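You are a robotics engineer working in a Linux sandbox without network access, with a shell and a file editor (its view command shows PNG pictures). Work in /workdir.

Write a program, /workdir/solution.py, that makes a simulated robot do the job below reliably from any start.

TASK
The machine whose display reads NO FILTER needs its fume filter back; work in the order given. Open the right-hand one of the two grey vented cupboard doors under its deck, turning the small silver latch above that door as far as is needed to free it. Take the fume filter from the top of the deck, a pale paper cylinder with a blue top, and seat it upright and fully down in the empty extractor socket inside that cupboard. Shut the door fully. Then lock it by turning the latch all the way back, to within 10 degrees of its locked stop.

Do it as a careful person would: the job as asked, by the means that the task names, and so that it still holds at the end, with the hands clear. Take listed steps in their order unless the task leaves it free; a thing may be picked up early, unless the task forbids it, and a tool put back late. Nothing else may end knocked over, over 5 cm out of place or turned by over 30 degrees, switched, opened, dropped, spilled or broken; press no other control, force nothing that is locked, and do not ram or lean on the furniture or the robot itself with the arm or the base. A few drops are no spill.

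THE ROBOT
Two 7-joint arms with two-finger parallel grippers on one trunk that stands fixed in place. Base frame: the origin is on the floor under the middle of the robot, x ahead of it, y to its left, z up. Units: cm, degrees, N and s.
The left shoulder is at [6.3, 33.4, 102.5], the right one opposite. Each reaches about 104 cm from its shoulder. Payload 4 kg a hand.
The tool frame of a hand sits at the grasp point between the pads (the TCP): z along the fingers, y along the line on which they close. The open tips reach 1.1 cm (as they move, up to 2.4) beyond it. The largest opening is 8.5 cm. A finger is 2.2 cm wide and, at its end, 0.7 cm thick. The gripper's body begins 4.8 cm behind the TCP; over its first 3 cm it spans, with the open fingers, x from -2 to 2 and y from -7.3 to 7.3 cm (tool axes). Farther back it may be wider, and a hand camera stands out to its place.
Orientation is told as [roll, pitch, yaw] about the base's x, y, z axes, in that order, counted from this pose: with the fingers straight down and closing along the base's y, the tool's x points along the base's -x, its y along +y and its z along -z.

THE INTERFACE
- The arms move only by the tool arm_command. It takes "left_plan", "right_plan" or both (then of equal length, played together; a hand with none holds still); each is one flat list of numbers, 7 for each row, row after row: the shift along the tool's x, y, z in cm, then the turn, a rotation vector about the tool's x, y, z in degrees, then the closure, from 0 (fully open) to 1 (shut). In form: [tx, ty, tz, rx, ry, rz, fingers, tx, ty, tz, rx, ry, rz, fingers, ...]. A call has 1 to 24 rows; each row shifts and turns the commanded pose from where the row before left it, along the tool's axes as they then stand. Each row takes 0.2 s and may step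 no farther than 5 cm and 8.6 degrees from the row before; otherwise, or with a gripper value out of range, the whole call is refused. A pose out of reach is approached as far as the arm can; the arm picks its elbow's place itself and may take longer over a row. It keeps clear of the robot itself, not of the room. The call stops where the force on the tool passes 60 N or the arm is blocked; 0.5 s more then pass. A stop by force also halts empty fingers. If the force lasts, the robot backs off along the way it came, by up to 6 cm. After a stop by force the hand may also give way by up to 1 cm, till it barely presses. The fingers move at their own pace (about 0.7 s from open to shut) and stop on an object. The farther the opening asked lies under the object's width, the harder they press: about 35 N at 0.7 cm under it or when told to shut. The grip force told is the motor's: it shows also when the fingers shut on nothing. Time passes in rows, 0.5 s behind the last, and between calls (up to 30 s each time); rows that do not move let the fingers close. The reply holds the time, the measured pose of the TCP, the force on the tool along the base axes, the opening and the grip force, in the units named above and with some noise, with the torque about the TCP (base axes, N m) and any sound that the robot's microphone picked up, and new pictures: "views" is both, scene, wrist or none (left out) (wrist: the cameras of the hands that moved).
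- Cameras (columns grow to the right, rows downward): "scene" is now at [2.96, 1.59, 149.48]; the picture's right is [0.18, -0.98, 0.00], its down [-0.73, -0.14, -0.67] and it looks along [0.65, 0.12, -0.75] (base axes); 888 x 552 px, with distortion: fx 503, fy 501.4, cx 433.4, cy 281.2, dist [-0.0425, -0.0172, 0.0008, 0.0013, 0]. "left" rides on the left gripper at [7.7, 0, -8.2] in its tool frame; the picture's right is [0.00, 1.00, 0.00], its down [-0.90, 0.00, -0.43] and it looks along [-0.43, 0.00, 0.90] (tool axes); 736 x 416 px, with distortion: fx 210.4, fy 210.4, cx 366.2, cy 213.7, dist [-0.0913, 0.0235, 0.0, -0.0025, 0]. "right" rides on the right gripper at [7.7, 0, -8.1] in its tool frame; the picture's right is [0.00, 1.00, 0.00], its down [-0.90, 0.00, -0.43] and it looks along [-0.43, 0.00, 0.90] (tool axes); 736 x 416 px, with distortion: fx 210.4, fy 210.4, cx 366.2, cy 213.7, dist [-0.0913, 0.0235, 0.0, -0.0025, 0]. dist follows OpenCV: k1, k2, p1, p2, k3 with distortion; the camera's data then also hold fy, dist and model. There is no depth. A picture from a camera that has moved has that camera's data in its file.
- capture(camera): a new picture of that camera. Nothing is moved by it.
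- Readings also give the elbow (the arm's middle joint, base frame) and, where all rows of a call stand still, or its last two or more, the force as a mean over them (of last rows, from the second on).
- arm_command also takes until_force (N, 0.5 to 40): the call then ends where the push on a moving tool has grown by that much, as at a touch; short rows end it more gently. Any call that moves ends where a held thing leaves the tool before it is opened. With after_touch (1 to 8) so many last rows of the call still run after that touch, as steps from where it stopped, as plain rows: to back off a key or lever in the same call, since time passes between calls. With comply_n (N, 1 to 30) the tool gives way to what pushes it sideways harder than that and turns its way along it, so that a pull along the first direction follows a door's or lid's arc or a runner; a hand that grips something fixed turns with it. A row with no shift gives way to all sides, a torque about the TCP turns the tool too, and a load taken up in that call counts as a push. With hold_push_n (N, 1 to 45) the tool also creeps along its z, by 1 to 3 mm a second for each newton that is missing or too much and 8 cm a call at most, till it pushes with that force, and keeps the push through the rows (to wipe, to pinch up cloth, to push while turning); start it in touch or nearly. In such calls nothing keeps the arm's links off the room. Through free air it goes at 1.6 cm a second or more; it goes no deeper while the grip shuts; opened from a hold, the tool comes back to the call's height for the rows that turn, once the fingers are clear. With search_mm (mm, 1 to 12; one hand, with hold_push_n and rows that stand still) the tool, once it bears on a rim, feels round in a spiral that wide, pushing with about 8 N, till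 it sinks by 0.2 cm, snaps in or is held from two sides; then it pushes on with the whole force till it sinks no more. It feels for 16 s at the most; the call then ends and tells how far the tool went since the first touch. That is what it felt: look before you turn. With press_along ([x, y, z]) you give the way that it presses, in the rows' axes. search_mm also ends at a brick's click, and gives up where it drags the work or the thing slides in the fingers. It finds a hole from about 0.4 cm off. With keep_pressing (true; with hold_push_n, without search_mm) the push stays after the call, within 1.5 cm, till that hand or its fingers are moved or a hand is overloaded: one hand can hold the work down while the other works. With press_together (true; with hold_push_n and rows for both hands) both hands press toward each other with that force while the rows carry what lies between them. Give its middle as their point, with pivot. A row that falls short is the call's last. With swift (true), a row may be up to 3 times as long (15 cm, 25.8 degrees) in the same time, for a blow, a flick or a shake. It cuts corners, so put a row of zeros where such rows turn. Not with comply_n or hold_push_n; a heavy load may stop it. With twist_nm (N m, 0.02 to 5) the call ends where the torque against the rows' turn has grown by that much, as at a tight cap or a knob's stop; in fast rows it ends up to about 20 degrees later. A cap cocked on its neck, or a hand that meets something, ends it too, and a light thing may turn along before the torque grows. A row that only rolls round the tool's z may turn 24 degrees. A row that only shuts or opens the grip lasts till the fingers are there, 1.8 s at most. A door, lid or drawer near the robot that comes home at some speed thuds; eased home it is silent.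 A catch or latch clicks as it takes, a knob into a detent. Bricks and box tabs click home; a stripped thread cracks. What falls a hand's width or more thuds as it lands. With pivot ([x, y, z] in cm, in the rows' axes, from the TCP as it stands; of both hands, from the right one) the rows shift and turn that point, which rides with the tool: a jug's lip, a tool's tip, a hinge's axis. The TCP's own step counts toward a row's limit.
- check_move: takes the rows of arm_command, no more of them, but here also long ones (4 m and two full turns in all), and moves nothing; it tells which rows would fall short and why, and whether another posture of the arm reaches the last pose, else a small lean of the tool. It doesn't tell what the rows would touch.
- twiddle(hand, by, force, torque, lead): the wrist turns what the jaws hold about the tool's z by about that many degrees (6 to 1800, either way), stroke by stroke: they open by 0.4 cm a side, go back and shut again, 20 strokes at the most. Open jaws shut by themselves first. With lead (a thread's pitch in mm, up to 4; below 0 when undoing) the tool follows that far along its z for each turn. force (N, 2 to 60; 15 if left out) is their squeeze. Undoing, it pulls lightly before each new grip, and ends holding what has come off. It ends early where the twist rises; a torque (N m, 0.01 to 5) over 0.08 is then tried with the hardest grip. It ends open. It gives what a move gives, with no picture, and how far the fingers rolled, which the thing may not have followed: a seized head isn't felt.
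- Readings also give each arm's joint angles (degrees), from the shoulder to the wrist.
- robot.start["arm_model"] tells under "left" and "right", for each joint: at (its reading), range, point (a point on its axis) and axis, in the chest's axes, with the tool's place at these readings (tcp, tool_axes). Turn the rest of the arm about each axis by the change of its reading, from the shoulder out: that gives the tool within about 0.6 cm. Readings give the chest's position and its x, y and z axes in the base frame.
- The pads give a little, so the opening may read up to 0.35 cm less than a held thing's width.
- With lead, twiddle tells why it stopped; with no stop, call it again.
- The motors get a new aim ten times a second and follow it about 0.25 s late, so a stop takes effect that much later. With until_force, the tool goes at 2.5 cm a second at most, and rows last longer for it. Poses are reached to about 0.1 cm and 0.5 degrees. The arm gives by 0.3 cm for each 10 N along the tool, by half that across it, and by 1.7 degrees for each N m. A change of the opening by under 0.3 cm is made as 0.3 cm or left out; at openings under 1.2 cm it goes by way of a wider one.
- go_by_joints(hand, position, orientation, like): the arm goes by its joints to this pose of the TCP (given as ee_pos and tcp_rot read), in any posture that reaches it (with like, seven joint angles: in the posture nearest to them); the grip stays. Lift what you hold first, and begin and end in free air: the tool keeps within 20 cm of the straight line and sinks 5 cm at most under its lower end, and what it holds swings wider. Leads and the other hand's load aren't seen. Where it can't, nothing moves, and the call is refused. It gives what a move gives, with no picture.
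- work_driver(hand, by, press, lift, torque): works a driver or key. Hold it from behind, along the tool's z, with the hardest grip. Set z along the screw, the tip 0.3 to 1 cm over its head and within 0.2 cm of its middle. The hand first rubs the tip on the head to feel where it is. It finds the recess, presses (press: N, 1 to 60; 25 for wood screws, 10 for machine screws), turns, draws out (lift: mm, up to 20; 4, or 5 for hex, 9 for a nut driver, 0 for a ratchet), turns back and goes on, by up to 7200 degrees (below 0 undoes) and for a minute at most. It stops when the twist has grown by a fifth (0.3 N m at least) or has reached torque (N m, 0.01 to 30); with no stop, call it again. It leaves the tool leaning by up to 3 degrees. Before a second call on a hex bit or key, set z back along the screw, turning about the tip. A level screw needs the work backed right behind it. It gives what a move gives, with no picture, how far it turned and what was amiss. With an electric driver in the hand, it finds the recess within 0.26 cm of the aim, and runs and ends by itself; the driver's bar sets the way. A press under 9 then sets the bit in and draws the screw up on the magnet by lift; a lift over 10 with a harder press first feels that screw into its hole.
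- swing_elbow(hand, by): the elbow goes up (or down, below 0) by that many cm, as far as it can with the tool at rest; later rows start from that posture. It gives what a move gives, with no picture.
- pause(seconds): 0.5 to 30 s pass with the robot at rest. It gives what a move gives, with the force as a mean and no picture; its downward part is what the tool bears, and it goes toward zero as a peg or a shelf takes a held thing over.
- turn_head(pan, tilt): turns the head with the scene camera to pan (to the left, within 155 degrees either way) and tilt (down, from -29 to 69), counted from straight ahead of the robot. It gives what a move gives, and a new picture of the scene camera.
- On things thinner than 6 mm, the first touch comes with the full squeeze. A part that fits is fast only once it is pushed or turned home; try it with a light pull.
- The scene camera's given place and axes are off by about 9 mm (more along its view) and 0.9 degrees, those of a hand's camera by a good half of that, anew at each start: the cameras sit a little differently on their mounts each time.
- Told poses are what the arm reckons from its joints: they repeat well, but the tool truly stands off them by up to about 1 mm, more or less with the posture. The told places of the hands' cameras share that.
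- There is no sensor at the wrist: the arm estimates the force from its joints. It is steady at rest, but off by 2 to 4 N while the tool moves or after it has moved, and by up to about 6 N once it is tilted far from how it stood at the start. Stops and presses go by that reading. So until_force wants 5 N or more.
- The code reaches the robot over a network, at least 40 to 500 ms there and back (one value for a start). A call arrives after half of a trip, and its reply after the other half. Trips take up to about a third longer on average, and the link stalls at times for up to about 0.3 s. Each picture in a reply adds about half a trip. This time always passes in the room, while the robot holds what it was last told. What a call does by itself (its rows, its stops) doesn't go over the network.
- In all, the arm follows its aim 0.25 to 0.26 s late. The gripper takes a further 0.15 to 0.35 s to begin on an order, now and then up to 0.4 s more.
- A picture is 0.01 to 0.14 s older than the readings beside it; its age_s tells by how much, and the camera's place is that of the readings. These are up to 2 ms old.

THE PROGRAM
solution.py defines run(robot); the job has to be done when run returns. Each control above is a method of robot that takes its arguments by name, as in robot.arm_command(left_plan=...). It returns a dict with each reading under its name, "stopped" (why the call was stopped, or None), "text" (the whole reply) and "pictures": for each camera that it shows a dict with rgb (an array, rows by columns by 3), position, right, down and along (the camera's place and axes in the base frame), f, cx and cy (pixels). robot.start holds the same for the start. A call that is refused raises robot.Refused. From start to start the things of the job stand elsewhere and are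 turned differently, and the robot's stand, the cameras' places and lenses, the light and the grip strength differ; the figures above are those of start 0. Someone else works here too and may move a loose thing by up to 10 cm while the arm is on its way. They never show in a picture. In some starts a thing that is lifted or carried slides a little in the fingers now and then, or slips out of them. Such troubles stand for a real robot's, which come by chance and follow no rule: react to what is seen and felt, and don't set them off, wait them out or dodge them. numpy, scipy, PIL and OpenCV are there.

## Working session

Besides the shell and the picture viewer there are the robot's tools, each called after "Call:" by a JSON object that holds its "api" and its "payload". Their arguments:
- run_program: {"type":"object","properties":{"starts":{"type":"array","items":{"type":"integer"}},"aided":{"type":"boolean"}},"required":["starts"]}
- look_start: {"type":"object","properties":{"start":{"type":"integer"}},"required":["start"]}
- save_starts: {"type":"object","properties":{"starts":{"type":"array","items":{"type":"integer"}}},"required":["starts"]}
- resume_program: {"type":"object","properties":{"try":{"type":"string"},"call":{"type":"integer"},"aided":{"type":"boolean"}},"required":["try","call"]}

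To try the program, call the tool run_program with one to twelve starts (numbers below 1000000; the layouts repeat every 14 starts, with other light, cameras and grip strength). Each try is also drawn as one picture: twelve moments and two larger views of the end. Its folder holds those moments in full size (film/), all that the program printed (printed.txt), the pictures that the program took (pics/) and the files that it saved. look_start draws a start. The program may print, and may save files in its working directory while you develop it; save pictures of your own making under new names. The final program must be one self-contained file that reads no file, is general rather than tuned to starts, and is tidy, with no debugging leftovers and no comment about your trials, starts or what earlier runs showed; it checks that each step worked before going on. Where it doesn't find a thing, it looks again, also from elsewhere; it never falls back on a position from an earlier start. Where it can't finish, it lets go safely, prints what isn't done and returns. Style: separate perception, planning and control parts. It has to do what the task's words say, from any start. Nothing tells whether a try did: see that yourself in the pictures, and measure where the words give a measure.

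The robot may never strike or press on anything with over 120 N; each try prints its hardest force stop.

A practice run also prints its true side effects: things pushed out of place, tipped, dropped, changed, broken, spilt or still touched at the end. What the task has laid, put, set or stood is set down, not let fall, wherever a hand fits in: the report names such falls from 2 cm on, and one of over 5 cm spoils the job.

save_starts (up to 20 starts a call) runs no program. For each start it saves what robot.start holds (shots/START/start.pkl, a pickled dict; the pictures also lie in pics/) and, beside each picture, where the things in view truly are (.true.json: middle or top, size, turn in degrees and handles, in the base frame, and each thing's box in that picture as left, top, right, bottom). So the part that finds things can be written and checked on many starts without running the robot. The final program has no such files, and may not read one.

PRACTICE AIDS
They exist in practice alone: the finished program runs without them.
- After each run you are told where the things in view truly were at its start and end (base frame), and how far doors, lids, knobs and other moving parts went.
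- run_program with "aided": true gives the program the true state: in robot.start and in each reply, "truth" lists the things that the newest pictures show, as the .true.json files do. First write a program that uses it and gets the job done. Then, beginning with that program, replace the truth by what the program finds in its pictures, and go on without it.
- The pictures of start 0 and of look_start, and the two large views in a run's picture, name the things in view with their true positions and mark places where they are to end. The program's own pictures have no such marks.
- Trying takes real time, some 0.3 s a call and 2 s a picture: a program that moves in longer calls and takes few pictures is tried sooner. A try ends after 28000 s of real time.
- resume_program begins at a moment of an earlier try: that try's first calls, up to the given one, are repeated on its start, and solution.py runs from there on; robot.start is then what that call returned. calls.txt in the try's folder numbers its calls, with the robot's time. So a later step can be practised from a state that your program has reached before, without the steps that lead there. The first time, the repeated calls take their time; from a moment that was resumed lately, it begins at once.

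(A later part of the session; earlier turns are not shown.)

Call:
{"api": "run_program", "payload": {"starts": [3,14,15,16,17,18,19,20,21,22,23,24]}}

```text
start 3: the program ran to its end; ended at 267 s after 115 calls; force stops 0; side effects: none; picture: runs/012_start3/film.png
truly, at the start (base frame, cm): first filter cupboard door middle [70.4, 3.7, 43.7], turned to 0.0 degrees (shut 0.0, open 95.0); fume filter middle [73.4, 15.9, 93.0], turned -104.0 degrees; first filter cupboard latch middle [73.1, 3.7, 79.4], turned to 25.0 degrees (shut 0.0, open 90.0); first supply cupboard latch middle [49.0, 27.8, 79.1], turned to 0.0 degrees (shut 0.0, open 90.0); ceramic blank middle [68.4, -39.3, 90.5], turned -45.0 degrees; ceramic blank middle [68.8, -39.7, 90.4], turned -45.0 degrees; ceramic blank middle [69.3, -40.1, 90.4], turned -45.0 degrees; ceramic blank middle [69.7, -40.5, 90.4], turned -45.0 degrees; ceramic blank middle [70.1, -41.0, 90.5], turned -45.0 degrees; ceramic blank middle [70.5, -41.4, 90.5], turned -45.0 degrees; ceramic blank middle [71.0, -41.9, 90.5], turned -45.0 degrees; ceramic blank middle [71.4, -42.3, 90.4], turned -45.0 degrees; ceramic blank middle [71.8, -42.8, 90.5], turned -45.0 degrees; ceramic blank middle [72.3, -43.1, 90.4], turned -45.0 degrees; ceramic blank middle [72.7, -43.6, 90.5], turned -45.0 degrees; ceramic blank middle [73.1, -44.0, 90.4], turned -45.0 degrees
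truly, at the end (base frame, cm): first filter cupboard door middle [70.4, 3.7, 43.7], turned to -0.0 degrees (shut 0.0, open 95.0); fume filter middle [80.6, 11.2, 58.5], turned -103.0 degrees; first filter cupboard latch middle [74.1, 2.7, 79.1], turned to -0.0 degrees (shut 0.0, open 90.0); ceramic blank middle [68.4, -39.3, 90.5], turned -45.0 degrees; ceramic blank middle [68.8, -39.7, 90.4], turned -45.0 degrees; ceramic blank middle [69.3, -40.1, 90.4], turned -45.0 degrees; ceramic blank middle [69.7, -40.5, 90.4], turned -45.0 degrees; ceramic blank middle [70.1, -41.0, 90.5], turned -45.0 degrees; ceramic blank middle [70.5, -41.4, 90.5], turned -45.0 degrees; ceramic blank middle [71.0, -41.9, 90.5], turned -45.0 degrees; ceramic blank middle [71.4, -42.3, 90.4], turned -45.0 degrees; ceramic blank middle [71.8, -42.8, 90.5], turned -45.0 degrees; ceramic blank middle [72.3, -43.1, 90.4], turned -45.0 degrees; ceramic blank middle [72.7, -43.6, 90.5], turned -45.0 degrees; ceramic blank middle [73.1, -44.0, 90.4], turned -45.0 degrees; first supply cupboard latch middle [49.0, 27.8, 79.1], turned to 0.0 degrees (shut 0.0, open 90.0)
truly, parts that move: first filter cupboard door turns from 0 (shut) to 95 (open) degrees: 0 at the start, 0 to 91.4 on the way, -0 at the end; first filter cupboard latch turns from 0 (shut) to 90 (open) degrees: 25 at the start, -0 to 86.8 on the way, -0 at the end; first supply cupboard latch turns from 0 (shut) to 90 (open) degrees: 0 at the start, 0 to 0 on the way, 0 at the end; first vacuum switch turns from 0 (shut) to 60 (open) degrees: 0 at the start, 0 to 0 on the way, 0 at the end; first cover switch turns from 0 (shut) to 60 (open) degrees: 0 at the start, 0 to 0 on the way, 0 at the end; first pattern switch turns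 from 0 (shut) to 60 (open) degrees: 0 at the start, 0 to 0 on the way, 0 at the end; first supply cupboard door turns from 0 (shut) to 95 (open) degrees: 0 at the start, 0 to 0 on the way, 0 at the end; first chuck fixture slides from 0 (shut) to 323 (open) mm: 0 at the start, 0 to 0 on the way, 0 at the end

start 14: the program ran to its end; ended at 265 s after 115 calls; force stops 0; side effects: none; picture: runs/012_start14/film.png
truly, at the start (base frame, cm): first filter cupboard door middle [66.9, 0.2, 43.7], turned to 0.0 degrees (shut 0.0, open 95.0); fume filter middle [80.8, -9.7, 93.0], turned 141.0 degrees; first filter cupboard latch middle [69.6, 0.2, 79.4], turned to 25.0 degrees (shut 0.0, open 90.0); ceramic blank middle [64.8, -42.8, 90.5], turned -45.0 degrees; first supply cupboard latch middle [45.5, 24.3, 79.1], turned to 0.0 degrees (shut 0.0, open 90.0); ceramic blank middle [65.3, -43.2, 90.4], turned -45.0 degrees; ceramic blank middle [65.7, -43.6, 90.4], turned -45.0 degrees; ceramic blank middle [66.1, -44.1, 90.4], turned -45.0 degrees; ceramic blank middle [66.5, -44.6, 90.5], turned -45.0 degrees; ceramic blank middle [67.0, -45.0, 90.5], turned -45.0 degrees; ceramic blank middle [67.4, -45.4, 90.5], turned -45.0 degrees; ceramic blank middle [67.9, -45.8, 90.4], turned -45.0 degrees; ceramic blank middle [68.3, -46.3, 90.5], turned -45.0 degrees; ceramic blank middle [68.8, -46.7, 90.4], turned -45.0 degrees; ceramic blank middle [69.2, -47.1, 90.5], turned -45.0 degrees; ceramic blank middle [69.6, -47.6, 90.4], turned -45.0 degrees
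truly, at the end (base frame, cm): first filter cupboard door middle [66.9, 0.2, 43.7], turned to -0.0 degrees (shut 0.0, open 95.0); fume filter middle [77.0, 7.8, 58.5], turned 179.0 degrees; first filter cupboard latch middle [70.6, -0.8, 79.1], turned to -0.0 degrees (shut 0.0, open 90.0); ceramic blank middle [64.8, -42.8, 90.5], turned -45.0 degrees; ceramic blank middle [65.3, -43.2, 90.4], turned -45.0 degrees; ceramic blank middle [65.7, -43.6, 90.4], turned -45.0 degrees; ceramic blank middle [66.1, -44.1, 90.4], turned -45.0 degrees; ceramic blank middle [66.5, -44.6, 90.5], turned -45.0 degrees; ceramic blank middle [67.0, -45.0, 90.5], turned -45.0 degrees; ceramic blank middle [67.4, -45.4, 90.5], turned -45.0 degrees; ceramic blank middle [67.9, -45.8, 90.4], turned -45.0 degrees; ceramic blank middle [68.3, -46.3, 90.5], turned -45.0 degrees; ceramic blank middle [68.8, -46.7, 90.4], turned -45.0 degrees; ceramic blank middle [69.2, -47.1, 90.5], turned -45.0 degrees; ceramic blank middle [69.6, -47.6, 90.4], turned -45.0 degrees; first supply cupboard latch middle [45.5, 24.3, 79.1], turned to 0.0 degrees (shut 0.0, open 90.0)
truly, parts that move: first filter cupboard door turns from 0 (shut) to 95 (open) degrees: 0 at the start, 0 to 91.4 on the way, -0 at the end; first filter cupboard latch turns from 0 (shut) to 90 (open) degrees: 25 at the start, -0 to 89 on the way, -0 at the end; first supply cupboard latch turns from 0 (shut) to 90 (open) degrees: 0 at the start, 0 to 0 on the way, 0 at the end; first cover switch turns from 0 (shut) to 60 (open) degrees: 0 at the start, 0 to 0 on the way, 0 at the end; first vacuum switch turns from 0 (shut) to 60 (open) degrees: 0 at the start, 0 to 0 on the way, 0 at the end; first stop button slides from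 0 (shut) to 5 (open) mm: 0 at the start, 0 to 0 on the way, 0 at the end; first pattern switch turns from 0 (shut) to 60 (open) degrees: 0 at the start, 0 to 0 on the way, 0 at the end; first supply cupboard door turns from 0 (shut) to 95 (open) degrees: 0 at the start, 0 to 0 on the way, 0 at the end

start 15: the program ran to its end; ended at 264 s after 115 calls; force stops 0; side effects: none; picture: runs/012_start15/film.png
truly, at the start (base frame, cm): first filter cupboard door middle [74.0, 0.2, 43.7], turned to 0.0 degrees (shut 0.0, open 95.0); fume filter middle [85.7, 21.2, 93.0], turned -173.0 degrees; first filter cupboard latch middle [76.7, 0.2, 79.4], turned to 25.0 degrees (shut 0.0, open 90.0); first supply cupboard latch middle [52.6, 24.3, 79.1], turned to 0.0 degrees (shut 0.0, open 90.0)
truly, at the end (base frame, cm): first filter cupboard door middle [74.0, 0.2, 43.7], turned to -0.0 degrees (shut 0.0, open 95.0); fume filter middle [84.1, 7.8, 58.5], turned -172.0 degrees; first filter cupboard latch middle [77.7, -0.8, 79.1], turned to -0.0 degrees (shut 0.0, open 90.0); ceramic blank middle [71.9, -42.8, 90.5], turned -45.0 degrees; ceramic blank middle [72.4, -43.2, 90.4], turned -45.0 degrees; ceramic blank middle [72.8, -43.6, 90.4], turned -45.0 degrees; ceramic blank middle [73.2, -44.1, 90.4], turned -45.0 degrees; ceramic blank middle [73.6, -44.6, 90.5], turned -45.0 degrees; ceramic blank middle [74.1, -45.0, 90.5], turned -45.0 degrees; ceramic blank middle [74.5, -45.4, 90.5], turned -45.0 degrees; ceramic blank middle [75.0, -45.8, 90.4], turned -45.0 degrees; ceramic blank middle [75.3, -46.3, 90.5], turned -45.0 degrees; ceramic blank middle [75.8, -46.7, 90.4], turned -45.0 degrees; ceramic blank middle [76.3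, -47.1, 90.5], turned -45.0 degrees; ceramic blank middle [76.6, -47.6, 90.4], turned -45.0 degrees; first supply cupboard latch middle [52.6, 24.3, 79.1], turned to 0.0 degrees (shut 0.0, open 90.0)
truly, parts that move: first filter cupboard door turns from 0 (shut) to 95 (open) degrees: 0 at the start, 0 to 90.8 on the way, -0 at the end; first filter cupboard latch turns from 0 (shut) to 90 (open) degrees: 25 at the start, -0 to 87.1 on the way, -0 at the end; first supply cupboard latch turns from 0 (shut) to 90 (open) degrees: 0 at the start, 0 to 0 on the way, 0 at the end; first vacuum switch turns from 0 (shut) to 60 (open) degrees: 0 at the start, 0 to 0 on the way, 0 at the end; first pattern switch turns from 0 (shut) to 60 (open) degrees: 0 at the start, 0 to 0 on the way, 0 at the end; first cover switch turns from 0 (shut) to 60 (open) degrees: 0 at the start, 0 to 0 on the way, 0 at the end; first supply cupboard door turns from 0 (shut) to 95 (open) degrees: 0 at the start, 0 to 0 on the way, 0 at the end; first chuck fixture slides from 0 (shut) to 323 (open) mm: 0 at the start, 0 to 0 on the way, 0 at the end

start 16: the program ran to its end; ended at 257 s after 115 calls; force stops 0; side effects: none; picture: runs/012_start16/film.png
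truly, at the start (base frame, cm): first filter cupboard door middle [66.9, 7.2, 43.7], turned to 0.0 degrees (shut 0.0, open 95.0); fume filter middle [58.1, 37.5, 93.0], turned -46.0 degrees; first filter cupboard latch middle [69.6, 7.2, 79.4], turned to 25.0 degrees (shut 0.0, open 90.0); first supply cupboard latch middle [45.5, 31.4, 79.1], turned to 0.0 degrees (shut 0.0, open 90.0); ceramic blank middle [64.8, -35.8, 90.5], turned -45.0 degrees; ceramic blank middle [65.3, -36.2, 90.4], turned -45.0 degrees; ceramic blank middle [65.7, -36.6, 90.4], turned -45.0 degrees; ceramic blank middle [66.1, -37.0, 90.4], turned -45.0 degrees; ceramic blank middle [66.5, -37.5, 90.5], turned -45.0 degrees; ceramic blank middle [67.0, -37.9, 90.5], turned -45.0 degrees; ceramic blank middle [67.4, -38.4, 90.5], turned -45.0 degrees; ceramic blank middle [67.9, -38.8, 90.4], turned -45.0 degrees; ceramic blank middle [68.2, -39.2, 90.5], turned -45.0 degrees; ceramic blank middle [68.7, -39.6, 90.4], turned -45.0 degrees; ceramic blank middle [69.2, -40.1, 90.5], turned -45.0 degrees; ceramic blank middle [69.6, -40.5, 90.4], turned -45.0 degrees
truly, at the end (base frame, cm): first filter cupboard door middle [66.9, 7.2, 43.7], turned to -0.0 degrees (shut 0.0, open 95.0); fume filter middle [77.1, 14.8, 58.5], turned -60.0 degrees; first filter cupboard latch middle [70.6, 6.3, 79.1], turned to -0.0 degrees (shut 0.0, open 90.0); ceramic blank middle [64.8, -35.8, 90.5], turned -45.0 degrees; ceramic blank middle [65.3, -36.2, 90.4], turned -45.0 degrees; ceramic blank middle [65.7, -36.6, 90.4], turned -45.0 degrees; ceramic blank middle [66.1, -37.0, 90.4], turned -45.0 degrees; ceramic blank middle [66.5, -37.5, 90.5], turned -45.0 degrees; ceramic blank middle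 [67.0, -37.9, 90.5], turned -45.0 degrees; ceramic blank middle [67.4, -38.4, 90.5], turned -45.0 degrees; ceramic blank middle [67.9, -38.8, 90.4], turned -45.0 degrees; ceramic blank middle [68.2, -39.2, 90.5], turned -45.0 degrees; ceramic blank middle [68.7, -39.6, 90.4], turned -45.0 degrees; ceramic blank middle [69.2, -40.1, 90.5], turned -45.0 degrees; ceramic blank middle [69.6, -40.5, 90.4], turned -45.0 degrees; first supply cupboard latch middle [45.5, 31.4, 79.1], turned to 0.0 degrees (shut 0.0, open 90.0)
truly, parts that move: first filter cupboard door turns from 0 (shut) to 95 (open) degrees: 0 at the start, 0 to 90 on the way, -0 at the end; first filter cupboard latch turns from 0 (shut) to 90 (open) degrees: 25 at the start, -0 to 89 on the way, -0 at the end; first supply cupboard latch turns from 0 (shut) to 90 (open) degrees: 0 at the start, 0 to 0 on the way, 0 at the end; first vacuum switch turns from 0 (shut) to 60 (open) degrees: 0 at the start, 0 to 0 on the way, 0 at the end; first cover switch turns from 0 (shut) to 60 (open) degrees: 0 at the start, 0 to 0 on the way, 0 at the end; first pattern switch turns from 0 (shut) to 60 (open) degrees: 0 at the start, 0 to 0 on the way, 0 at the end; first stop button slides from 0 (shut) to 5 (open) mm: 0 at the start, 0 to 0 on the way, 0 at the end; first reset button slides from 0 (shut) to 4 (open) mm: -0 at the start, -0 to -0 on the way, -0 at the end

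start 17: the program ran to its end; ended at 262 s after 114 calls; force stops 0; side effects: none; picture: runs/012_start17/film.png
truly, at the start (base frame, cm): first filter cupboard door middle [70.4, 3.7, 43.7], turned to 0.0 degrees (shut 0.0, open 95.0); fume filter middle [73.4, 15.9, 93.0], turned -104.0 degrees; first filter cupboard latch middle [73.1, 3.7, 79.4], turned to 25.0 degrees (shut 0.0, open 90.0); first supply cupboard latch middle [49.0, 27.8, 79.1], turned to 0.0 degrees (shut 0.0, open 90.0); ceramic blank middle [68.4, -39.3, 90.5], turned -45.0 degrees; ceramic blank middle [68.8, -39.7, 90.4], turned -45.0 degrees; ceramic blank middle [69.3, -40.1, 90.4], turned -45.0 degrees; ceramic blank middle [69.7, -40.5, 90.4], turned -45.0 degrees; ceramic blank middle [70.1, -41.0, 90.5], turned -45.0 degrees; ceramic blank middle [70.5, -41.4, 90.5], turned -45.0 degrees; ceramic blank middle [71.0, -41.9, 90.5], turned -45.0 degrees; ceramic blank middle [71.4, -42.3, 90.4], turned -45.0 degrees; ceramic blank middle [71.8, -42.8, 90.5], turned -45.0 degrees; ceramic blank middle [72.3, -43.1, 90.4], turned -45.0 degrees; ceramic blank middle [72.7, -43.6, 90.5], turned -45.0 degrees; ceramic blank middle [73.1, -44.0, 90.4], turned -45.0 degrees
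truly, at the end (base frame, cm): first filter cupboard door middle [70.4, 3.7, 43.7], turned to -0.0 degrees (shut 0.0, open 95.0); fume filter middle [80.6, 11.4, 58.5], turned -101.0 degrees; first filter cupboard latch middle [74.1, 2.7, 79.1], turned to -0.0 degrees (shut 0.0, open 90.0); ceramic blank middle [68.4, -39.3, 90.5], turned -45.0 degrees; ceramic blank middle [68.8, -39.7, 90.4], turned -45.0 degrees; ceramic blank middle [69.3, -40.1, 90.4], turned -45.0 degrees; ceramic blank middle [69.7, -40.5, 90.4], turned -45.0 degrees; ceramic blank middle [70.1, -41.0, 90.5], turned -45.0 degrees; ceramic blank middle [70.5, -41.4, 90.5], turned -45.0 degrees; ceramic blank middle [71.0, -41.9, 90.5], turned -45.0 degrees; ceramic blank middle [71.4, -42.3, 90.4], turned -45.0 degrees; ceramic blank middle [71.8, -42.8, 90.5], turned -45.0 degrees; ceramic blank middle [72.3, -43.1, 90.4], turned -45.0 degrees; ceramic blank middle [72.7, -43.6, 90.5], turned -45.0 degrees; ceramic blank middle [73.1, -44.0, 90.4], turned -45.0 degrees; first supply cupboard latch middle [49.0, 27.8, 79.1], turned to 0.0 degrees (shut 0.0, open 90.0)
truly, parts that move: first filter cupboard door turns from 0 (shut) to 95 (open) degrees: 0 at the start, 0 to 90.3 on the way, -0 at the end; first filter cupboard latch turns from 0 (shut) to 90 (open) degrees: 25 at the start, -0 to 87.9 on the way, -0 at the end; first supply cupboard latch turns from 0 (shut) to 90 (open) degrees: 0 at the start, 0 to 0 on the way, 0 at the end; first vacuum switch turns from 0 (shut) to 60 (open) degrees: 0 at the start, 0 to 0 on the way, 0 at the end; first cover switch turns from 0 (shut) to 60 (open) degrees: 0 at the start, 0 to 0 on the way, 0 at the end; first supply cupboard door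 turns from 0 (shut) to 95 (open) degrees: 0 at the start, 0 to 0 on the way, 0 at the end; first chuck fixture slides from 0 (shut) to 323 (open) mm: 0 at the start, 0 to 0 on the way, 0 at the end; first pit shutter slides from 200 (shut) to 0 (open) mm: 0 at the start, 0 to 0 on the way, 0 at the end

start 18: the program ran to its end; ended at 259 s after 115 calls; force stops 0; side effects: none; picture: runs/012_start18/film.png
truly, at the start (base frame, cm): first filter cupboard door middle [66.9, 14.3, 43.7], turned to 0.0 degrees (shut 0.0, open 95.0); fume filter middle [64.2, 21.1, 93.0], turned -16.0 degrees; first filter cupboard latch middle [69.6, 14.3, 79.4], turned to 25.0 degrees (shut 0.0, open 90.0); ceramic blank middle [64.8, -28.7, 90.5], turned -45.0 degrees; ceramic blank middle [65.3, -29.1, 90.4], turned -45.0 degrees; first supply cupboard latch middle [45.5, 38.4, 79.1], turned to 0.0 degrees (shut 0.0, open 90.0); ceramic blank middle [65.7, -29.5, 90.4], turned -45.0 degrees; ceramic blank middle [66.1, -30.0, 90.4], turned -45.0 degrees; ceramic blank middle [66.5, -30.4, 90.5], turned -45.0 degrees; ceramic blank middle [67.0, -30.8, 90.5], turned -45.0 degrees; ceramic blank middle [67.4, -31.3, 90.5], turned -45.0 degrees; ceramic blank middle [67.9, -31.7, 90.4], turned -45.0 degrees; ceramic blank middle [68.2, -32.2, 90.5], turned -45.0 degrees; ceramic blank middle [68.7, -32.6, 90.4], turned -45.0 degrees; ceramic blank middle [69.2, -33.0, 90.5], turned -45.0 degrees; ceramic blank middle [69.6, -33.5, 90.4], turned -45.0 degrees
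truly, at the end (base frame, cm): first filter cupboard door middle [66.9, 14.3, 43.7], turned to -0.0 degrees (shut 0.0, open 95.0); fume filter middle [77.2, 21.9, 58.5], turned -22.0 degrees; first filter cupboard latch middle [70.6, 13.3, 79.1], turned to -0.0 degrees (shut 0.0, open 90.0); ceramic blank middle [64.8, -28.7, 90.5], turned -45.0 degrees; ceramic blank middle [65.3, -29.1, 90.4], turned -45.0 degrees; ceramic blank middle [65.7, -29.5, 90.4], turned -45.0 degrees; ceramic blank middle [66.1, -30.0, 90.4], turned -45.0 degrees; ceramic blank middle [66.5, -30.4, 90.5], turned -45.0 degrees; ceramic blank middle [67.0, -30.8, 90.5], turned -45.0 degrees; ceramic blank middle [67.4, -31.3, 90.5], turned -45.0 degrees; ceramic blank middle [67.9, -31.7, 90.4], turned -45.0 degrees; ceramic blank middle [68.2, -32.2, 90.5], turned -45.0 degrees; ceramic blank middle [68.7, -32.6, 90.4], turned -45.0 degrees; ceramic blank middle [69.2, -33.0, 90.5], turned -45.0 degrees; ceramic blank middle [69.6, -33.5, 90.4], turned -45.0 degrees; first supply cupboard latch middle [45.5, 38.4, 79.1], turned to 0.0 degrees (shut 0.0, open 90.0)
truly, parts that move: first filter cupboard door turns from 0 (shut) to 95 (open) degrees: 0 at the start, 0 to 90.4 on the way, -0 at the end; first filter cupboard latch turns from 0 (shut) to 90 (open) degrees: 25 at the start, -0 to 87.1 on the way, -0 at the end; first supply cupboard latch turns from 0 (shut) to 90 (open) degrees: 0 at the start, 0 to 0 on the way, 0 at the end; first supply cupboard door turns from 0 (shut) to 95 (open) degrees: 0 at the start, 0 to 0 on the way, 0 at the end; first chuck fixture slides from 0 (shut) to 323 (open) mm: 0 at the start, 0 to 0 on the way, 0 at the end; first pit shutter slides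 from 200 (shut) to 0 (open) mm: 0 at the start, 0 to 0 on the way, 0 at the end; air dump button slides from 0 (shut) to 4 (open) mm: -0 at the start, -0 to -0 on the way, -0 at the end; laser off button slides from 0 (shut) to 4 (open) mm: -0 at the start, -0 to -0 on the way, -0 at the end

start 19: the program ran to its end; ended at 264 s after 116 calls; force stops 0; side effects: none; picture: runs/012_start19/film.png
truly, at the start (base frame, cm): first filter cupboard door middle [63.3, 3.7, 43.7], turned to 0.0 degrees (shut 0.0, open 95.0); fume filter middle [42.2, 27.5, 93.0], turned -145.0 degrees; first filter cupboard latch middle [66.1, 3.7, 79.4], turned to 25.0 degrees (shut 0.0, open 90.0); first supply cupboard latch middle [42.0, 27.8, 79.1], turned to 0.0 degrees (shut 0.0, open 90.0); ceramic blank middle [61.3, -39.3, 90.5], turned -45.0 degrees; ceramic blank middle [61.7, -39.7, 90.4], turned -45.0 degrees; ceramic blank middle [62.2, -40.1, 90.4], turned -45.0 degrees; ceramic blank middle [62.6, -40.6, 90.4], turned -45.0 degrees; ceramic blank middle [63.0, -41.0, 90.5], turned -45.0 degrees; ceramic blank middle [63.5, -41.4, 90.5], turned -45.0 degrees; ceramic blank middle [63.9, -41.9, 90.5], turned -45.0 degrees; ceramic blank middle [64.3, -42.3, 90.4], turned -45.0 degrees; ceramic blank middle [64.7, -42.8, 90.5], turned -45.0 degrees; ceramic blank middle [65.2, -43.2, 90.4], turned -45.0 degrees; ceramic blank middle [65.6, -43.6, 90.5], turned -45.0 degrees; ceramic blank middle [66.0, -44.1, 90.4], turned -45.0 degrees
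truly, at the end (base frame, cm): first filter cupboard door middle [63.3, 3.7, 43.7], turned to -0.0 degrees (shut 0.0, open 95.0); fume filter middle [73.5, 11.4, 58.5], turned 165.0 degrees; first filter cupboard latch middle [67.1, 2.7, 79.1], turned to -0.0 degrees (shut 0.0, open 90.0); ceramic blank middle [61.3, -39.3, 90.5], turned -45.0 degrees; ceramic blank middle [61.7, -39.7, 90.4], turned -45.0 degrees; ceramic blank middle [62.2, -40.1, 90.4], turned -45.0 degrees; ceramic blank middle [62.6, -40.6, 90.4], turned -45.0 degrees; ceramic blank middle [63.0, -41.0, 90.5], turned -45.0 degrees; ceramic blank middle [63.5, -41.4, 90.5], turned -45.0 degrees; ceramic blank middle [63.9, -41.9, 90.5], turned -45.0 degrees; ceramic blank middle [64.3, -42.3, 90.4], turned -45.0 degrees; ceramic blank middle [64.7, -42.8, 90.5], turned -45.0 degrees; ceramic blank middle [65.2, -43.2, 90.4], turned -45.0 degrees; ceramic blank middle [65.6, -43.6, 90.5], turned -45.0 degrees; first supply cupboard latch middle [42.0, 27.8, 79.1], turned to 0.0 degrees (shut 0.0, open 90.0); ceramic blank middle [66.0, -44.1, 90.4], turned -45.0 degrees
truly, parts that move: first filter cupboard door turns from 0 (shut) to 95 (open) degrees: 0 at the start, 0 to 90.9 on the way, -0 at the end; first filter cupboard latch turns from 0 (shut) to 90 (open) degrees: 25 at the start, -0 to 87.1 on the way, -0 at the end; first supply cupboard latch turns from 0 (shut) to 90 (open) degrees: 0 at the start, 0 to 0 on the way, 0 at the end; first cover switch turns from 0 (shut) to 60 (open) degrees: 0 at the start, 0 to 0 on the way, 0 at the end; first vacuum switch turns from 0 (shut) to 60 (open) degrees: 0 at the start, 0 to 0 on the way, 0 at the end; first stop button slides from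 0 (shut) to 5 (open) mm: 0 at the start, 0 to 0 on the way, 0 at the end; first pattern switch turns from 0 (shut) to 60 (open) degrees: 0 at the start, 0 to 0 on the way, 0 at the end; first reset button slides from 0 (shut) to 4 (open) mm: -0 at the start, -0 to -0 on the way, -0 at the end

start 20: the program ran to its end; ended at 261 s after 115 calls; force stops 0; side effects: none; picture: runs/012_start20/film.png
truly, at the start (base frame, cm): first filter cupboard door middle [66.9, 7.2, 43.7], turned to 0.0 degrees (shut 0.0, open 95.0); fume filter middle [81.0, 11.2, 93.0], turned -63.0 degrees; first filter cupboard latch middle [69.6, 7.3, 79.4], turned to 25.0 degrees (shut 0.0, open 90.0); first supply cupboard latch middle [45.5, 31.4, 79.1], turned to 0.0 degrees (shut 0.0, open 90.0)
truly, at the end (base frame, cm): first filter cupboard door middle [66.9, 7.2, 43.7], turned to -0.0 degrees (shut 0.0, open 95.0); fume filter middle [77.0, 14.9, 58.5], turned -64.0 degrees; first filter cupboard latch middle [70.6, 6.3, 79.1], turned to -0.0 degrees (shut 0.0, open 90.0); ceramic blank middle [64.8, -35.7, 90.5], turned -45.0 degrees; ceramic blank middle [65.3, -36.2, 90.4], turned -45.0 degrees; ceramic blank middle [65.7, -36.6, 90.4], turned -45.0 degrees; ceramic blank middle [66.1, -37.0, 90.4], turned -45.0 degrees; ceramic blank middle [66.5, -37.5, 90.5], turned -45.0 degrees; ceramic blank middle [67.0, -37.9, 90.5], turned -45.0 degrees; ceramic blank middle [67.4, -38.3, 90.5], turned -45.0 degrees; ceramic blank middle [67.9, -38.7, 90.4], turned -45.0 degrees; ceramic blank middle [68.3, -39.2, 90.5], turned -45.0 degrees; ceramic blank middle [68.8, -39.6, 90.4], turned -45.0 degrees; ceramic blank middle [69.2, -40.0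, 90.5], turned -45.0 degrees; ceramic blank middle [69.6, -40.5, 90.4], turned -45.0 degrees; ceramic blank middle [70.1, -40.9, 90.5], turned -45.0 degrees
truly, parts that move: first filter cupboard door turns from 0 (shut) to 95 (open) degrees: 0 at the start, 0 to 90.8 on the way, -0 at the end; first filter cupboard latch turns from 0 (shut) to 90 (open) degrees: 25 at the start, -0 to 86.6 on the way, -0 at the end; first supply cupboard latch turns from 0 (shut) to 90 (open) degrees: 0 at the start, 0 to 0 on the way, 0 at the end; first cover switch turns from 0 (shut) to 60 (open) degrees: 0 at the start, 0 to 0 on the way, 0 at the end; first vacuum switch turns from 0 (shut) to 60 (open) degrees: 0 at the start, 0 to 0 on the way, 0 at the end; first stop button slides from 0 (shut) to 5 (open) mm: 0 at the start, 0 to 0 on the way, 0 at the end; first pattern switch turns from 0 (shut) to 60 (open) degrees: 0 at the start, 0 to 0 on the way, 0 at the end; first supply cupboard door turns from 0 (shut) to 95 (open) degrees: 0 at the start, 0 to 0 on the way, 0 at the end

start 21: the program ran to its end; ended at 257 s after 115 calls; force stops 0; side effects: none; picture: runs/012_start21/film.png
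truly, at the start (base frame, cm): first filter cupboard door middle [66.9, 7.2, 43.7], turned to 0.0 degrees (shut 0.0, open 95.0); fume filter middle [71.1, 10.6, 93.0], turned -81.0 degrees; first filter cupboard latch middle [69.6, 7.3, 79.4], turned to 25.0 degrees (shut 0.0, open 90.0); ceramic blank middle [64.8, -35.7, 90.5], turned -45.0 degrees; ceramic blank middle [65.3, -36.2, 90.4], turned -45.0 degrees; ceramic blank middle [65.7, -36.6, 90.4], turned -45.0 degrees; ceramic blank middle [66.1, -37.0, 90.4], turned -45.0 degrees; first supply cupboard latch middle [45.5, 31.4, 79.1], turned to 0.0 degrees (shut 0.0, open 90.0); ceramic blank middle [66.5, -37.5, 90.5], turned -45.0 degrees; ceramic blank middle [67.0, -37.9, 90.5], turned -45.0 degrees; ceramic blank middle [67.4, -38.3, 90.5], turned -45.0 degrees; ceramic blank middle [67.9, -38.7, 90.4], turned -45.0 degrees; ceramic blank middle [68.3, -39.2, 90.5], turned -45.0 degrees; ceramic blank middle [68.8, -39.6, 90.4], turned -45.0 degrees; ceramic blank middle [69.2, -40.0, 90.5], turned -45.0 degrees; ceramic blank middle [69.6, -40.5, 90.4], turned -45.0 degrees
truly, at the end (base frame, cm): first filter cupboard door middle [66.9, 7.2, 43.7], turned to -0.0 degrees (shut 0.0, open 95.0); fume filter middle [77.1, 15.0, 58.5], turned -85.0 degrees; first filter cupboard latch middle [70.6, 6.3, 79.1], turned to -0.0 degrees (shut 0.0, open 90.0); ceramic blank middle [64.8, -35.7, 90.5], turned -45.0 degrees; ceramic blank middle [65.3, -36.2, 90.4], turned -45.0 degrees; ceramic blank middle [65.7, -36.6, 90.4], turned -45.0 degrees; ceramic blank middle [66.1, -37.0, 90.4], turned -45.0 degrees; ceramic blank middle [66.5, -37.5, 90.5], turned -45.0 degrees; ceramic blank middle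 [67.0, -37.9, 90.5], turned -45.0 degrees; ceramic blank middle [67.4, -38.3, 90.5], turned -45.0 degrees; ceramic blank middle [67.9, -38.7, 90.4], turned -45.0 degrees; ceramic blank middle [68.3, -39.2, 90.5], turned -45.0 degrees; ceramic blank middle [68.8, -39.6, 90.4], turned -45.0 degrees; ceramic blank middle [69.2, -40.0, 90.5], turned -45.0 degrees; ceramic blank middle [69.6, -40.5, 90.4], turned -45.0 degrees; first supply cupboard latch middle [45.5, 31.4, 79.1], turned to 0.0 degrees (shut 0.0, open 90.0)
truly, parts that move: first filter cupboard door turns from 0 (shut) to 95 (open) degrees: 0 at the start, 0 to 90.4 on the way, -0 at the end; first filter cupboard latch turns from 0 (shut) to 90 (open) degrees: 25 at the start, -0 to 87.8 on the way, -0 at the end; first supply cupboard latch turns from 0 (shut) to 90 (open) degrees: 0 at the start, 0 to 0 on the way, 0 at the end; first pattern switch turns from 0 (shut) to 60 (open) degrees: 0 at the start, 0 to 0 on the way, 0 at the end; first supply cupboard door turns from 0 (shut) to 95 (open) degrees: 0 at the start, 0 to 0 on the way, 0 at the end; first chuck fixture slides from 0 (shut) to 323 (open) mm: 0 at the start, 0 to 0 on the way, 0 at the end; first pit shutter slides from 200 (shut) to 0 (open) mm: 0 at the start, 0 to 0 on the way, 0 at the end; air dump button slides from 0 (shut) to 4 (open) mm: -0 at the start, -0 to -0 on the way, -0 at the end

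start 22: the program ran to its end; ended at 271 s after 114 calls; force stops 0; side effects: none; picture: runs/012_start22/film.png
truly, at the start (base frame, cm): first filter cupboard door middle [73.9, 7.2, 43.7], turned to 0.0 degrees (shut 0.0, open 95.0); fume filter middle [87.3, 21.6, 93.0], turned -33.0 degrees; first filter cupboard latch middle [76.7, 7.3, 79.4], turned to 25.0 degrees (shut 0.0, open 90.0); ceramic blank middle [71.9, -35.7, 90.5], turned -45.0 degrees; ceramic blank middle [72.3, -36.1, 90.4], turned -45.0 degrees; ceramic blank middle [72.8, -36.6, 90.4], turned -45.0 degrees; ceramic blank middle [73.2, -37.0, 90.4], turned -45.0 degrees; ceramic blank middle [73.6, -37.5, 90.5], turned -45.0 degrees; ceramic blank middle [74.1, -37.9, 90.5], turned -45.0 degrees; ceramic blank middle [74.5, -38.3, 90.5], turned -45.0 degrees
truly, at the end (base frame, cm): first filter cupboard door middle [73.9, 7.2, 43.7], turned to -0.0 degrees (shut 0.0, open 95.0); fume filter middle [84.2, 15.0, 58.5], turned -31.0 degrees; first filter cupboard latch middle [77.7, 6.3, 79.1], turned to -0.0 degrees (shut 0.0, open 90.0); ceramic blank middle [71.9, -35.7, 90.5], turned -45.0 degrees; first supply cupboard latch middle [52.6, 31.4, 79.1], turned to 0.0 degrees (shut 0.0, open 90.0); long cassette middle [79.8, -43.6, 88.5], turned -45.0 degrees
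truly, parts that move: first filter cupboard door turns from 0 (shut) to 95 (open) degrees: 0 at the start, 0 to 90.5 on the way, -0 at the end; first filter cupboard latch turns from 0 (shut) to 90 (open) degrees: 25 at the start, -0 to 87.9 on the way, -0 at the end; first supply cupboard latch turns from 0 (shut) to 90 (open) degrees: 0 at the start, 0 to 0 on the way, 0 at the end; first supply cupboard door turns from 0 (shut) to 95 (open) degrees: 0 at the start, 0 to 0 on the way, 0 at the end; first chuck fixture slides from 0 (shut) to 323 (open) mm: 0 at the start, 0 to 0 on the way, 0 at the end; first pit shutter slides from 200 (shut) to 0 (open) mm: 0 at the start, 0 to 0 on the way, 0 at the end; first hood door turns from 0 (shut) to 110 (open) degrees: 0 at the start, 0 to 0 on the way, 0 at the end; air dump button slides from 0 (shut) to 4 (open) mm: -0 at the start, -0 to -0 on the way, -0 at the end

start 23: the program ran to its end; ended at 266 s after 115 calls; force stops 0; side effects: none; picture: runs/012_start23/film.png
truly, at the start (base frame, cm): first filter cupboard door middle [66.9, 0.2, 43.7], turned to 0.0 degrees (shut 0.0, open 95.0); fume filter middle [83.9, 5.6, 93.0], turned 15.0 degrees; first filter cupboard latch middle [69.6, 0.2, 79.4], turned to 25.0 degrees (shut 0.0, open 90.0); first supply cupboard latch middle [45.5, 24.3, 79.1], turned to 0.0 degrees (shut 0.0, open 90.0); ceramic blank middle [64.8, -42.8, 90.5], turned -45.0 degrees; ceramic blank middle [65.3, -43.2, 90.4], turned -45.0 degrees; ceramic blank middle [65.7, -43.6, 90.4], turned -45.0 degrees; ceramic blank middle [66.1, -44.1, 90.4], turned -45.0 degrees; ceramic blank middle [66.5, -44.6, 90.5], turned -45.0 degrees; ceramic blank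 middle [67.0, -45.0, 90.5], turned -45.0 degrees; ceramic blank middle [67.4, -45.4, 90.5], turned -45.0 degrees; ceramic blank middle [67.9, -45.8, 90.4], turned -45.0 degrees; ceramic blank middle [68.3, -46.3, 90.5], turned -45.0 degrees; ceramic blank middle [68.8, -46.7, 90.4], turned -45.0 degrees
truly, at the end (base frame, cm): first filter cupboard door middle [66.9, 0.2, 43.7], turned to -0.0 degrees (shut 0.0, open 95.0); fume filter middle [76.9, 7.6, 58.5], turned 24.0 degrees; first filter cupboard latch middle [70.6, -0.8, 79.1], turned to -0.0 degrees (shut 0.0, open 90.0); ceramic blank middle [64.8, -42.8, 90.5], turned -45.0 degrees; ceramic blank middle [65.3, -43.2, 90.4], turned -45.0 degrees; ceramic blank middle [65.7, -43.6, 90.4], turned -45.0 degrees; ceramic blank middle [66.1, -44.1, 90.4], turned -45.0 degrees; ceramic blank middle [66.5, -44.6, 90.5], turned -45.0 degrees; ceramic blank middle [67.0, -45.0, 90.5], turned -45.0 degrees; ceramic blank middle [67.4, -45.4, 90.5], turned -45.0 degrees; ceramic blank middle [67.9, -45.8, 90.4], turned -45.0 degrees; ceramic blank middle [68.3, -46.3, 90.5], turned -45.0 degrees; ceramic blank middle [68.8, -46.7, 90.4], turned -45.0 degrees; ceramic blank middle [69.2, -47.1, 90.5], turned -45.0 degrees; ceramic blank middle [69.6, -47.6, 90.4], turned -45.0 degrees; first supply cupboard latch middle [45.5, 24.3, 79.1], turned to 0.0 degrees (shut 0.0, open 90.0)
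truly, parts that move: first filter cupboard door turns from 0 (shut) to 95 (open) degrees: 0 at the start, 0 to 91.1 on the way, -0 at the end; first filter cupboard latch turns from 0 (shut) to 90 (open) degrees: 25 at the start, -0 to 87 on the way, -0 at the end; first supply cupboard latch turns from 0 (shut) to 90 (open) degrees: 0 at the start, 0 to 0 on the way, 0 at the end; first vacuum switch turns from 0 (shut) to 60 (open) degrees: 0 at the start, 0 to 0 on the way, 0 at the end; first cover switch turns from 0 (shut) to 60 (open) degrees: 0 at the start, 0 to 0 on the way, 0 at the end; first pattern switch turns from 0 (shut) to 60 (open) degrees: 0 at the start, 0 to 0 on the way, 0 at the end; air dump button slides from 0 (shut) to 4 (open) mm: -0 at the start, -0 to -0 on the way, -0 at the end; first supply cupboard door turns from 0 (shut) to 95 (open) degrees: 0 at the start, 0 to 0 on the way, 0 at the end

start 24: the program ran to its end; ended at 316 s after 127 calls; force stops 0; side effects: none; picture: runs/012_start24/film.png
truly, at the start (base frame, cm): first filter cupboard door middle [66.9, 7.2, 43.7], turned to 0.0 degrees (shut 0.0, open 95.0); fume filter middle [79.9, 20.3, 93.0], turned -52.0 degrees; first filter cupboard latch middle [69.6, 7.3, 79.4], turned to 25.0 degrees (shut 0.0, open 90.0); ceramic blank middle [64.8, -35.7, 90.5], turned -45.0 degrees; ceramic blank middle [65.3, -36.2, 90.4], turned -45.0 degrees; first supply cupboard latch middle [45.5, 31.4, 79.1], turned to 0.0 degrees (shut 0.0, open 90.0); ceramic blank middle [65.7, -36.6, 90.4], turned -45.0 degrees; ceramic blank middle [66.1, -37.0, 90.4], turned -45.0 degrees; ceramic blank middle [66.5, -37.5, 90.5], turned -45.0 degrees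; ceramic blank middle [67.0, -37.9, 90.5], turned -45.0 degrees; ceramic blank middle [67.4, -38.3, 90.5], turned -45.0 degrees; ceramic blank middle [67.9, -38.7, 90.4], turned -45.0 degrees; ceramic blank middle [68.3, -39.2, 90.5], turned -45.0 degrees; ceramic blank middle [68.8, -39.6, 90.4], turned -45.0 degrees; ceramic blank middle [69.2, -40.0, 90.5], turned -45.0 degrees; ceramic blank middle [69.6, -40.5, 90.4], turned -45.0 degrees
truly, at the end (base frame, cm): first filter cupboard door middle [66.9, 7.2, 43.7], turned to -0.0 degrees (shut 0.0, open 95.0); fume filter middle [77.0, 15.0, 58.5], turned -33.0 degrees; first filter cupboard latch middle [70.6, 6.3, 79.1], turned to -0.0 degrees (shut 0.0, open 90.0); ceramic blank middle [64.8, -35.7, 90.5], turned -45.0 degrees; ceramic blank middle [65.3, -36.2, 90.4], turned -45.0 degrees; ceramic blank middle [65.7, -36.6, 90.4], turned -45.0 degrees; ceramic blank middle [66.1, -37.0, 90.4], turned -45.0 degrees; ceramic blank middle [66.5, -37.5, 90.5], turned -45.0 degrees; ceramic blank middle [67.0, -37.9, 90.5], turned -45.0 degrees; ceramic blank middle [67.4, -38.3, 90.5], turned -45.0 degrees; ceramic blank middle [67.9, -38.7, 90.4], turned -45.0 degrees; ceramic blank middle [68.3, -39.2, 90.5], turned -45.0 degrees; ceramic blank middle [68.8, -39.6, 90.4], turned -45.0 degrees; ceramic blank middle [69.2, -40.0, 90.5], turned -45.0 degrees; first supply cupboard latch middle [45.5, 31.4, 79.1], turned to 0.0 degrees (shut 0.0, open 90.0); ceramic blank middle [69.6, -40.5, 90.4], turned -45.0 degrees
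truly, parts that move: first filter cupboard door turns from 0 (shut) to 95 (open) degrees: 0 at the start, 0 to 91.1 on the way, -0 at the end; first filter cupboard latch turns from 0 (shut) to 90 (open) degrees: 25 at the start, -0 to 86.2 on the way, -0 at the end; first supply cupboard latch turns from 0 (shut) to 90 (open) degrees: 0 at the start, 0 to 0 on the way, 0 at the end; first cover switch turns from 0 (shut) to 60 (open) degrees: 0 at the start, 0 to 0 on the way, 0 at the end; first pattern switch turns from 0 (shut) to 60 (open) degrees: 0 at the start, 0 to 0 on the way, 0 at the end; first supply cupboard door turns from 0 (shut) to 95 (open) degrees: 0 at the start, 0 to 0 on the way, 0 at the end; first chuck fixture slides from 0 (shut) to 323 (open) mm: 0 at the start, 0 to 0 on the way, 0 at the end; first pit shutter slides from 200 (shut) to 0 (open) mm: 0 at the start, 0 to 0 on the way, 0 at the end
! trouble: the right arm was held up: stopped in row 8 (right hand): the held thing left the tool; the commanded pose is now the measured one 167.3
```

```bash
cd /workdir; for s in 3 14 15 16 17 18 19 20 21 22 23 24; do echo "== $s: $(grep "^grip" runs/012_start$s/log.txt | sed 's/grip //; s/ foot.*//; s/ pitch//' | tr '\n' ';') $(grep 'pushed to' runs/012_start$s/log.txt | cut -c10-15)"; done; grep -A45 "PIC 9_take" runs/012_start24/log.txt | cut -c1-260
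```

```text
== 3: [0.01 0.03 6.49] 15.0;[-0.01  0.02  6.52] 15.1;[0.01 0.04 6.47] 15.2;[-0.05  0.05  6.46] 14.7;[-0.02  0.11  6.49] 14.4;[0.   0.08 6.49] 14.2;  0.793
== 14: [0.   0.09 6.57] 15.0;[-0.01  0.11  6.54] 15.0;[-0.01  0.16  6.55] 14.9;[-0.02  0.19  6.63] 14.7;[-0.03  0.16  6.64] 14.6;[-0.08  0.19  6.62] 14.7;  1.029
== 15: [-0.   -0.09  6.59] 15.1;[-0.03 -0.07  6.56] 14.9;[ 0.01 -0.05  6.53] 15.1;[-0.04  0.02  6.54] 14.4;[-0.04  0.02  6.57] 14.3;[-0.05 -0.05  6.58] 14.6;  1.073
== 16: [0.   0.08 6.43] 14.7;[-0.03  0.07  6.43] 14.9;[-0.02  0.09  6.41] 14.9;[-0.04  0.14  6.43] 14.7;[-0.01  0.11  6.45] 14.6;[-0.06  0.1   6.44] 14.2;  1.047
== 17: [0.01 0.15 6.61] 15.0;[0.   0.15 6.58] 15.0;[0.04 0.16 6.54] 15.1;[-0.02  0.2   6.56] 15.0;[-0.03  0.21  6.56] 14.9;[-0.01  0.23  6.56] 14.0;  0.585
== 18: [0.02 0.22 6.47] 14.9;[-0.01  0.22  6.44] 14.8;[-0.03  0.22  6.38] 15.1;[0.   0.25 6.42] 14.6;[-0.    0.24  6.43] 14.4;[-0.03  0.22  6.43] 13.8;  1.277
== 19: [-0.03  0.    6.46] 15.1;[ 0.   -0.01  6.44] 15.0;[-0.04 -0.01  6.43] 15.2;[-0.06  0.18  6.44] 14.6;[-0.    0.2   6.55] 14.6;[-0.07  0.13  6.47] 14.6;  1.713
== 20: [0.03 0.01 6.64] 14.8;[-0.   -0.01  6.65] 14.8;[-0.01 -0.01  6.59] 15.0;[0.   0.18 6.61] 14.2;[-0.03  0.13  6.69] 14.2;[-0.04  0.08  6.63] 13.5;  -0.21
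== 21: [-0.02  0.05  6.51] 15.1;[-0.    0.05  6.51] 14.9;[-0.    0.17  6.53] 14.8;[-0.04  0.27  6.55] 14.2;[-0.04  0.24  6.56] 14.1;[-0.05  0.23  6.55] 13.6;  1.401
== 22: [ 0.05 -0.15  6.55] 15.4;[-0.   -0.09  6.59] 15.2;[-0.03  0.04  6.54] 15.0;[-0.04  0.06  6.52] 14.3;[-0.06  0.03  6.52] 14.2;[-0.07  0.02  6.51] 13.8;  1.612
== 23: [0.05 0.2  6.49] 14.9;[0.02 0.19 6.47] 15.0;[-0.02  0.22  6.46] 14.9;[0.   0.23 6.45] 14.7;[-0.02  0.19  6.46] 14.7;[-0.08  0.25  6.47] 14.6;  0.305
== 24: [0.03 0.11 8.87] 15.1;[-0.03  0.08  6.62] 15.0;[0.02 0.05 6.54] 14.9;[-0.04  0.06  6.54] 15.0;[-0.03  0.08  6.55] 14.8;[-0.05  0.05  6.58] 14.7;[-0.04  0.08  6.55] 14.2;  1.051
PIC 9_take
   filter [1.81 0.38 0.17 0.23 0.1  0.  ] 0.8 0.9 0.71
  rows 12 t 155.7 err [-0.02  0.   -0.05] q [ 36.  56.  -1.  87.  -5. -39.   3.] F [ 1.2  1.  -1.3] open 8.53 0.1  
PIC 10_take
   filter [ 0.04 -0.01 -0.06  0.32 -0.19 -0.82] 0.82 0.89 0.72
  rows 9 t 159.0 err [-0.01 -0.    0.06] q [ 36.  64.  -0.  68.  -4. -26.   3.] F [ 0.2 -1.6 -0.8] open 8.53 0.1  
PIC 11_take
   filter [-0.02 -0.07 -0.04 -0.04 -0.22] 0.83 0.79 0.76
  rows 4 t 162.2 err [ 0.06 -0.03 -0.04] q [ 36.  64.  -0.  68.  -4. -27.   3.] F [-0.3 -1.5 -0.1] open 6.16 26.1  
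  rows 5 t 164.0 err [-0.03  0.04  0.05] q [ 36.  61.  -0.  68.  -4. -24.   4.] F [-0.4  0.3 -3.1] open 6.12 24.9  
PIC 12_check_grip
   filter [-0.   -0.11 -2.37  0.06  0.34] 0.57 0.87 0.68
grip [0.03 0.11 8.87] pitch 15.1 foot [-3.64 18.9  86.75] lean 0.8
  rows 8 t 167.3 err [ 0.05 -0.06 -0.05] q [ 34.  44.  -1. 105.  -1. -43.   2.] F [1.9 0.3 0.4] open 4.12 0.1 stopped in row 8 (right hand): the held thing left the tool; the commanded pose is now the measured one 
! trouble: the right arm was held up: stopped in row 8 (right hand): the held thing left the tool; the commanded pose is now the measured one 167.3
STEP seat_filter
PIC 13_look_toward
   filter [0.26 0.06 0.  ] 0.72 0.94 0.73
   filter [ -0.16   0.04 280.27] 0.52 0.4 0.49
   filter [-1.21 -2.47  0.  ] 0.22 0.25 -0.01
  rows 4 t 172.5 err [ 0.   -0.01  0.01] q [ 34.  44.  -1. 105.  -1. -43.   2.] F [ 1.6 -0.2 -1. ] open 8.48 0.1  
travel 1 1.0
  joints t 174.7 [ 37.  41.   0. 129.  -3. -65.   1.] off 0.6
PIC 14_take
   filter [ 1.88  0.32  0.1   0.2   0.09 -0.  ] 0.83 0.94 0.71
  rows 13 t 178.9 err [-0.1  -0.01  0.02] q [ 35.  50.  -0. 108.  -1. -52.   0.] F [ 0.8 -1.  -0.7] open 8.48 0.1  
PIC 15_take
   filter [-0.08 -0.02  0.02  0.49 -0.12 -0.73] 0.83 0.92 0.72
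  rows 8 t 182.0 err [-0.07 -0.03 -0.04] q [ 34.  55.  -0.  92.  -0. -43.  -0.] F [-0.8 -0.1 -1.4] open 8.48 0.1  
PIC 16_take
   filter [ 0.01 -0.07 -0.05 -0.07 -0.32] 0.82 0.93 0.74
  rows 4 t 184.9 err [0.06 0.05 0.02] q [ 34.  55.  -0.  92.  -0. -43.  -0.] F [ 0.  -0.3 -0.9] open 6.16 25.6  
  rows 5 t 186.8 err [ 0.02 -0.02 -0.02] q [ 34.  51.  -1.  93.  -0. -39.  -0.] F [-0.4 -0.2 -1.9] open 6.16 25.8  
PIC 17_check_grip
   filter [-0.03 -0.07 -0.12 -0.04 -0.43] 0.82 0.87 0.74
grip [-0.03  0.08  6.62] pitch 15.0 foot [-3.44  8.8  89.01] lean 0.4
  rows 4 t 189.2 err [-0.02 -0.01  0.04] q [ 34.  47.  -1. 105.  -0. -47.   0.] F [ 1.5 -1.7 -3.1] open 6.16 25.3  
PIC 18_check_grip
   filter [-0.07 -0.04 -0.04 -0.09 -0.36] 0.79 0.86 0.74
grip [0.02 0.05 6.54] pitch 14.9 foot [-4.32  3.07 89.05] lean 0.2
  rows 21 t 195.1 err [ 0.08 -0.26 -0.01] q [ 34.  94.   0. 106.   1. -96.  -1.] F [ 1.3 -1.5 -1.3] open 6.16 25.9  
PIC 19_check_grip
   filter [-0.01 -0.06 -0.04  0.03 -0.37] 0.8 0.9 0.76
grip [-0.04  0.06  6.54] pitch 15.0 foot [ -6.21 -11.49  55.55] lean 0.2
  rows 13 t 199.1 err [-0.02 -0.01 -0.04] q [ 34.  92.   0.  79.   0. -66.  -0.] F [ 1.3 -0.7 -2.4] open 6.16 25.4  
PIC 20_check_grip
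```

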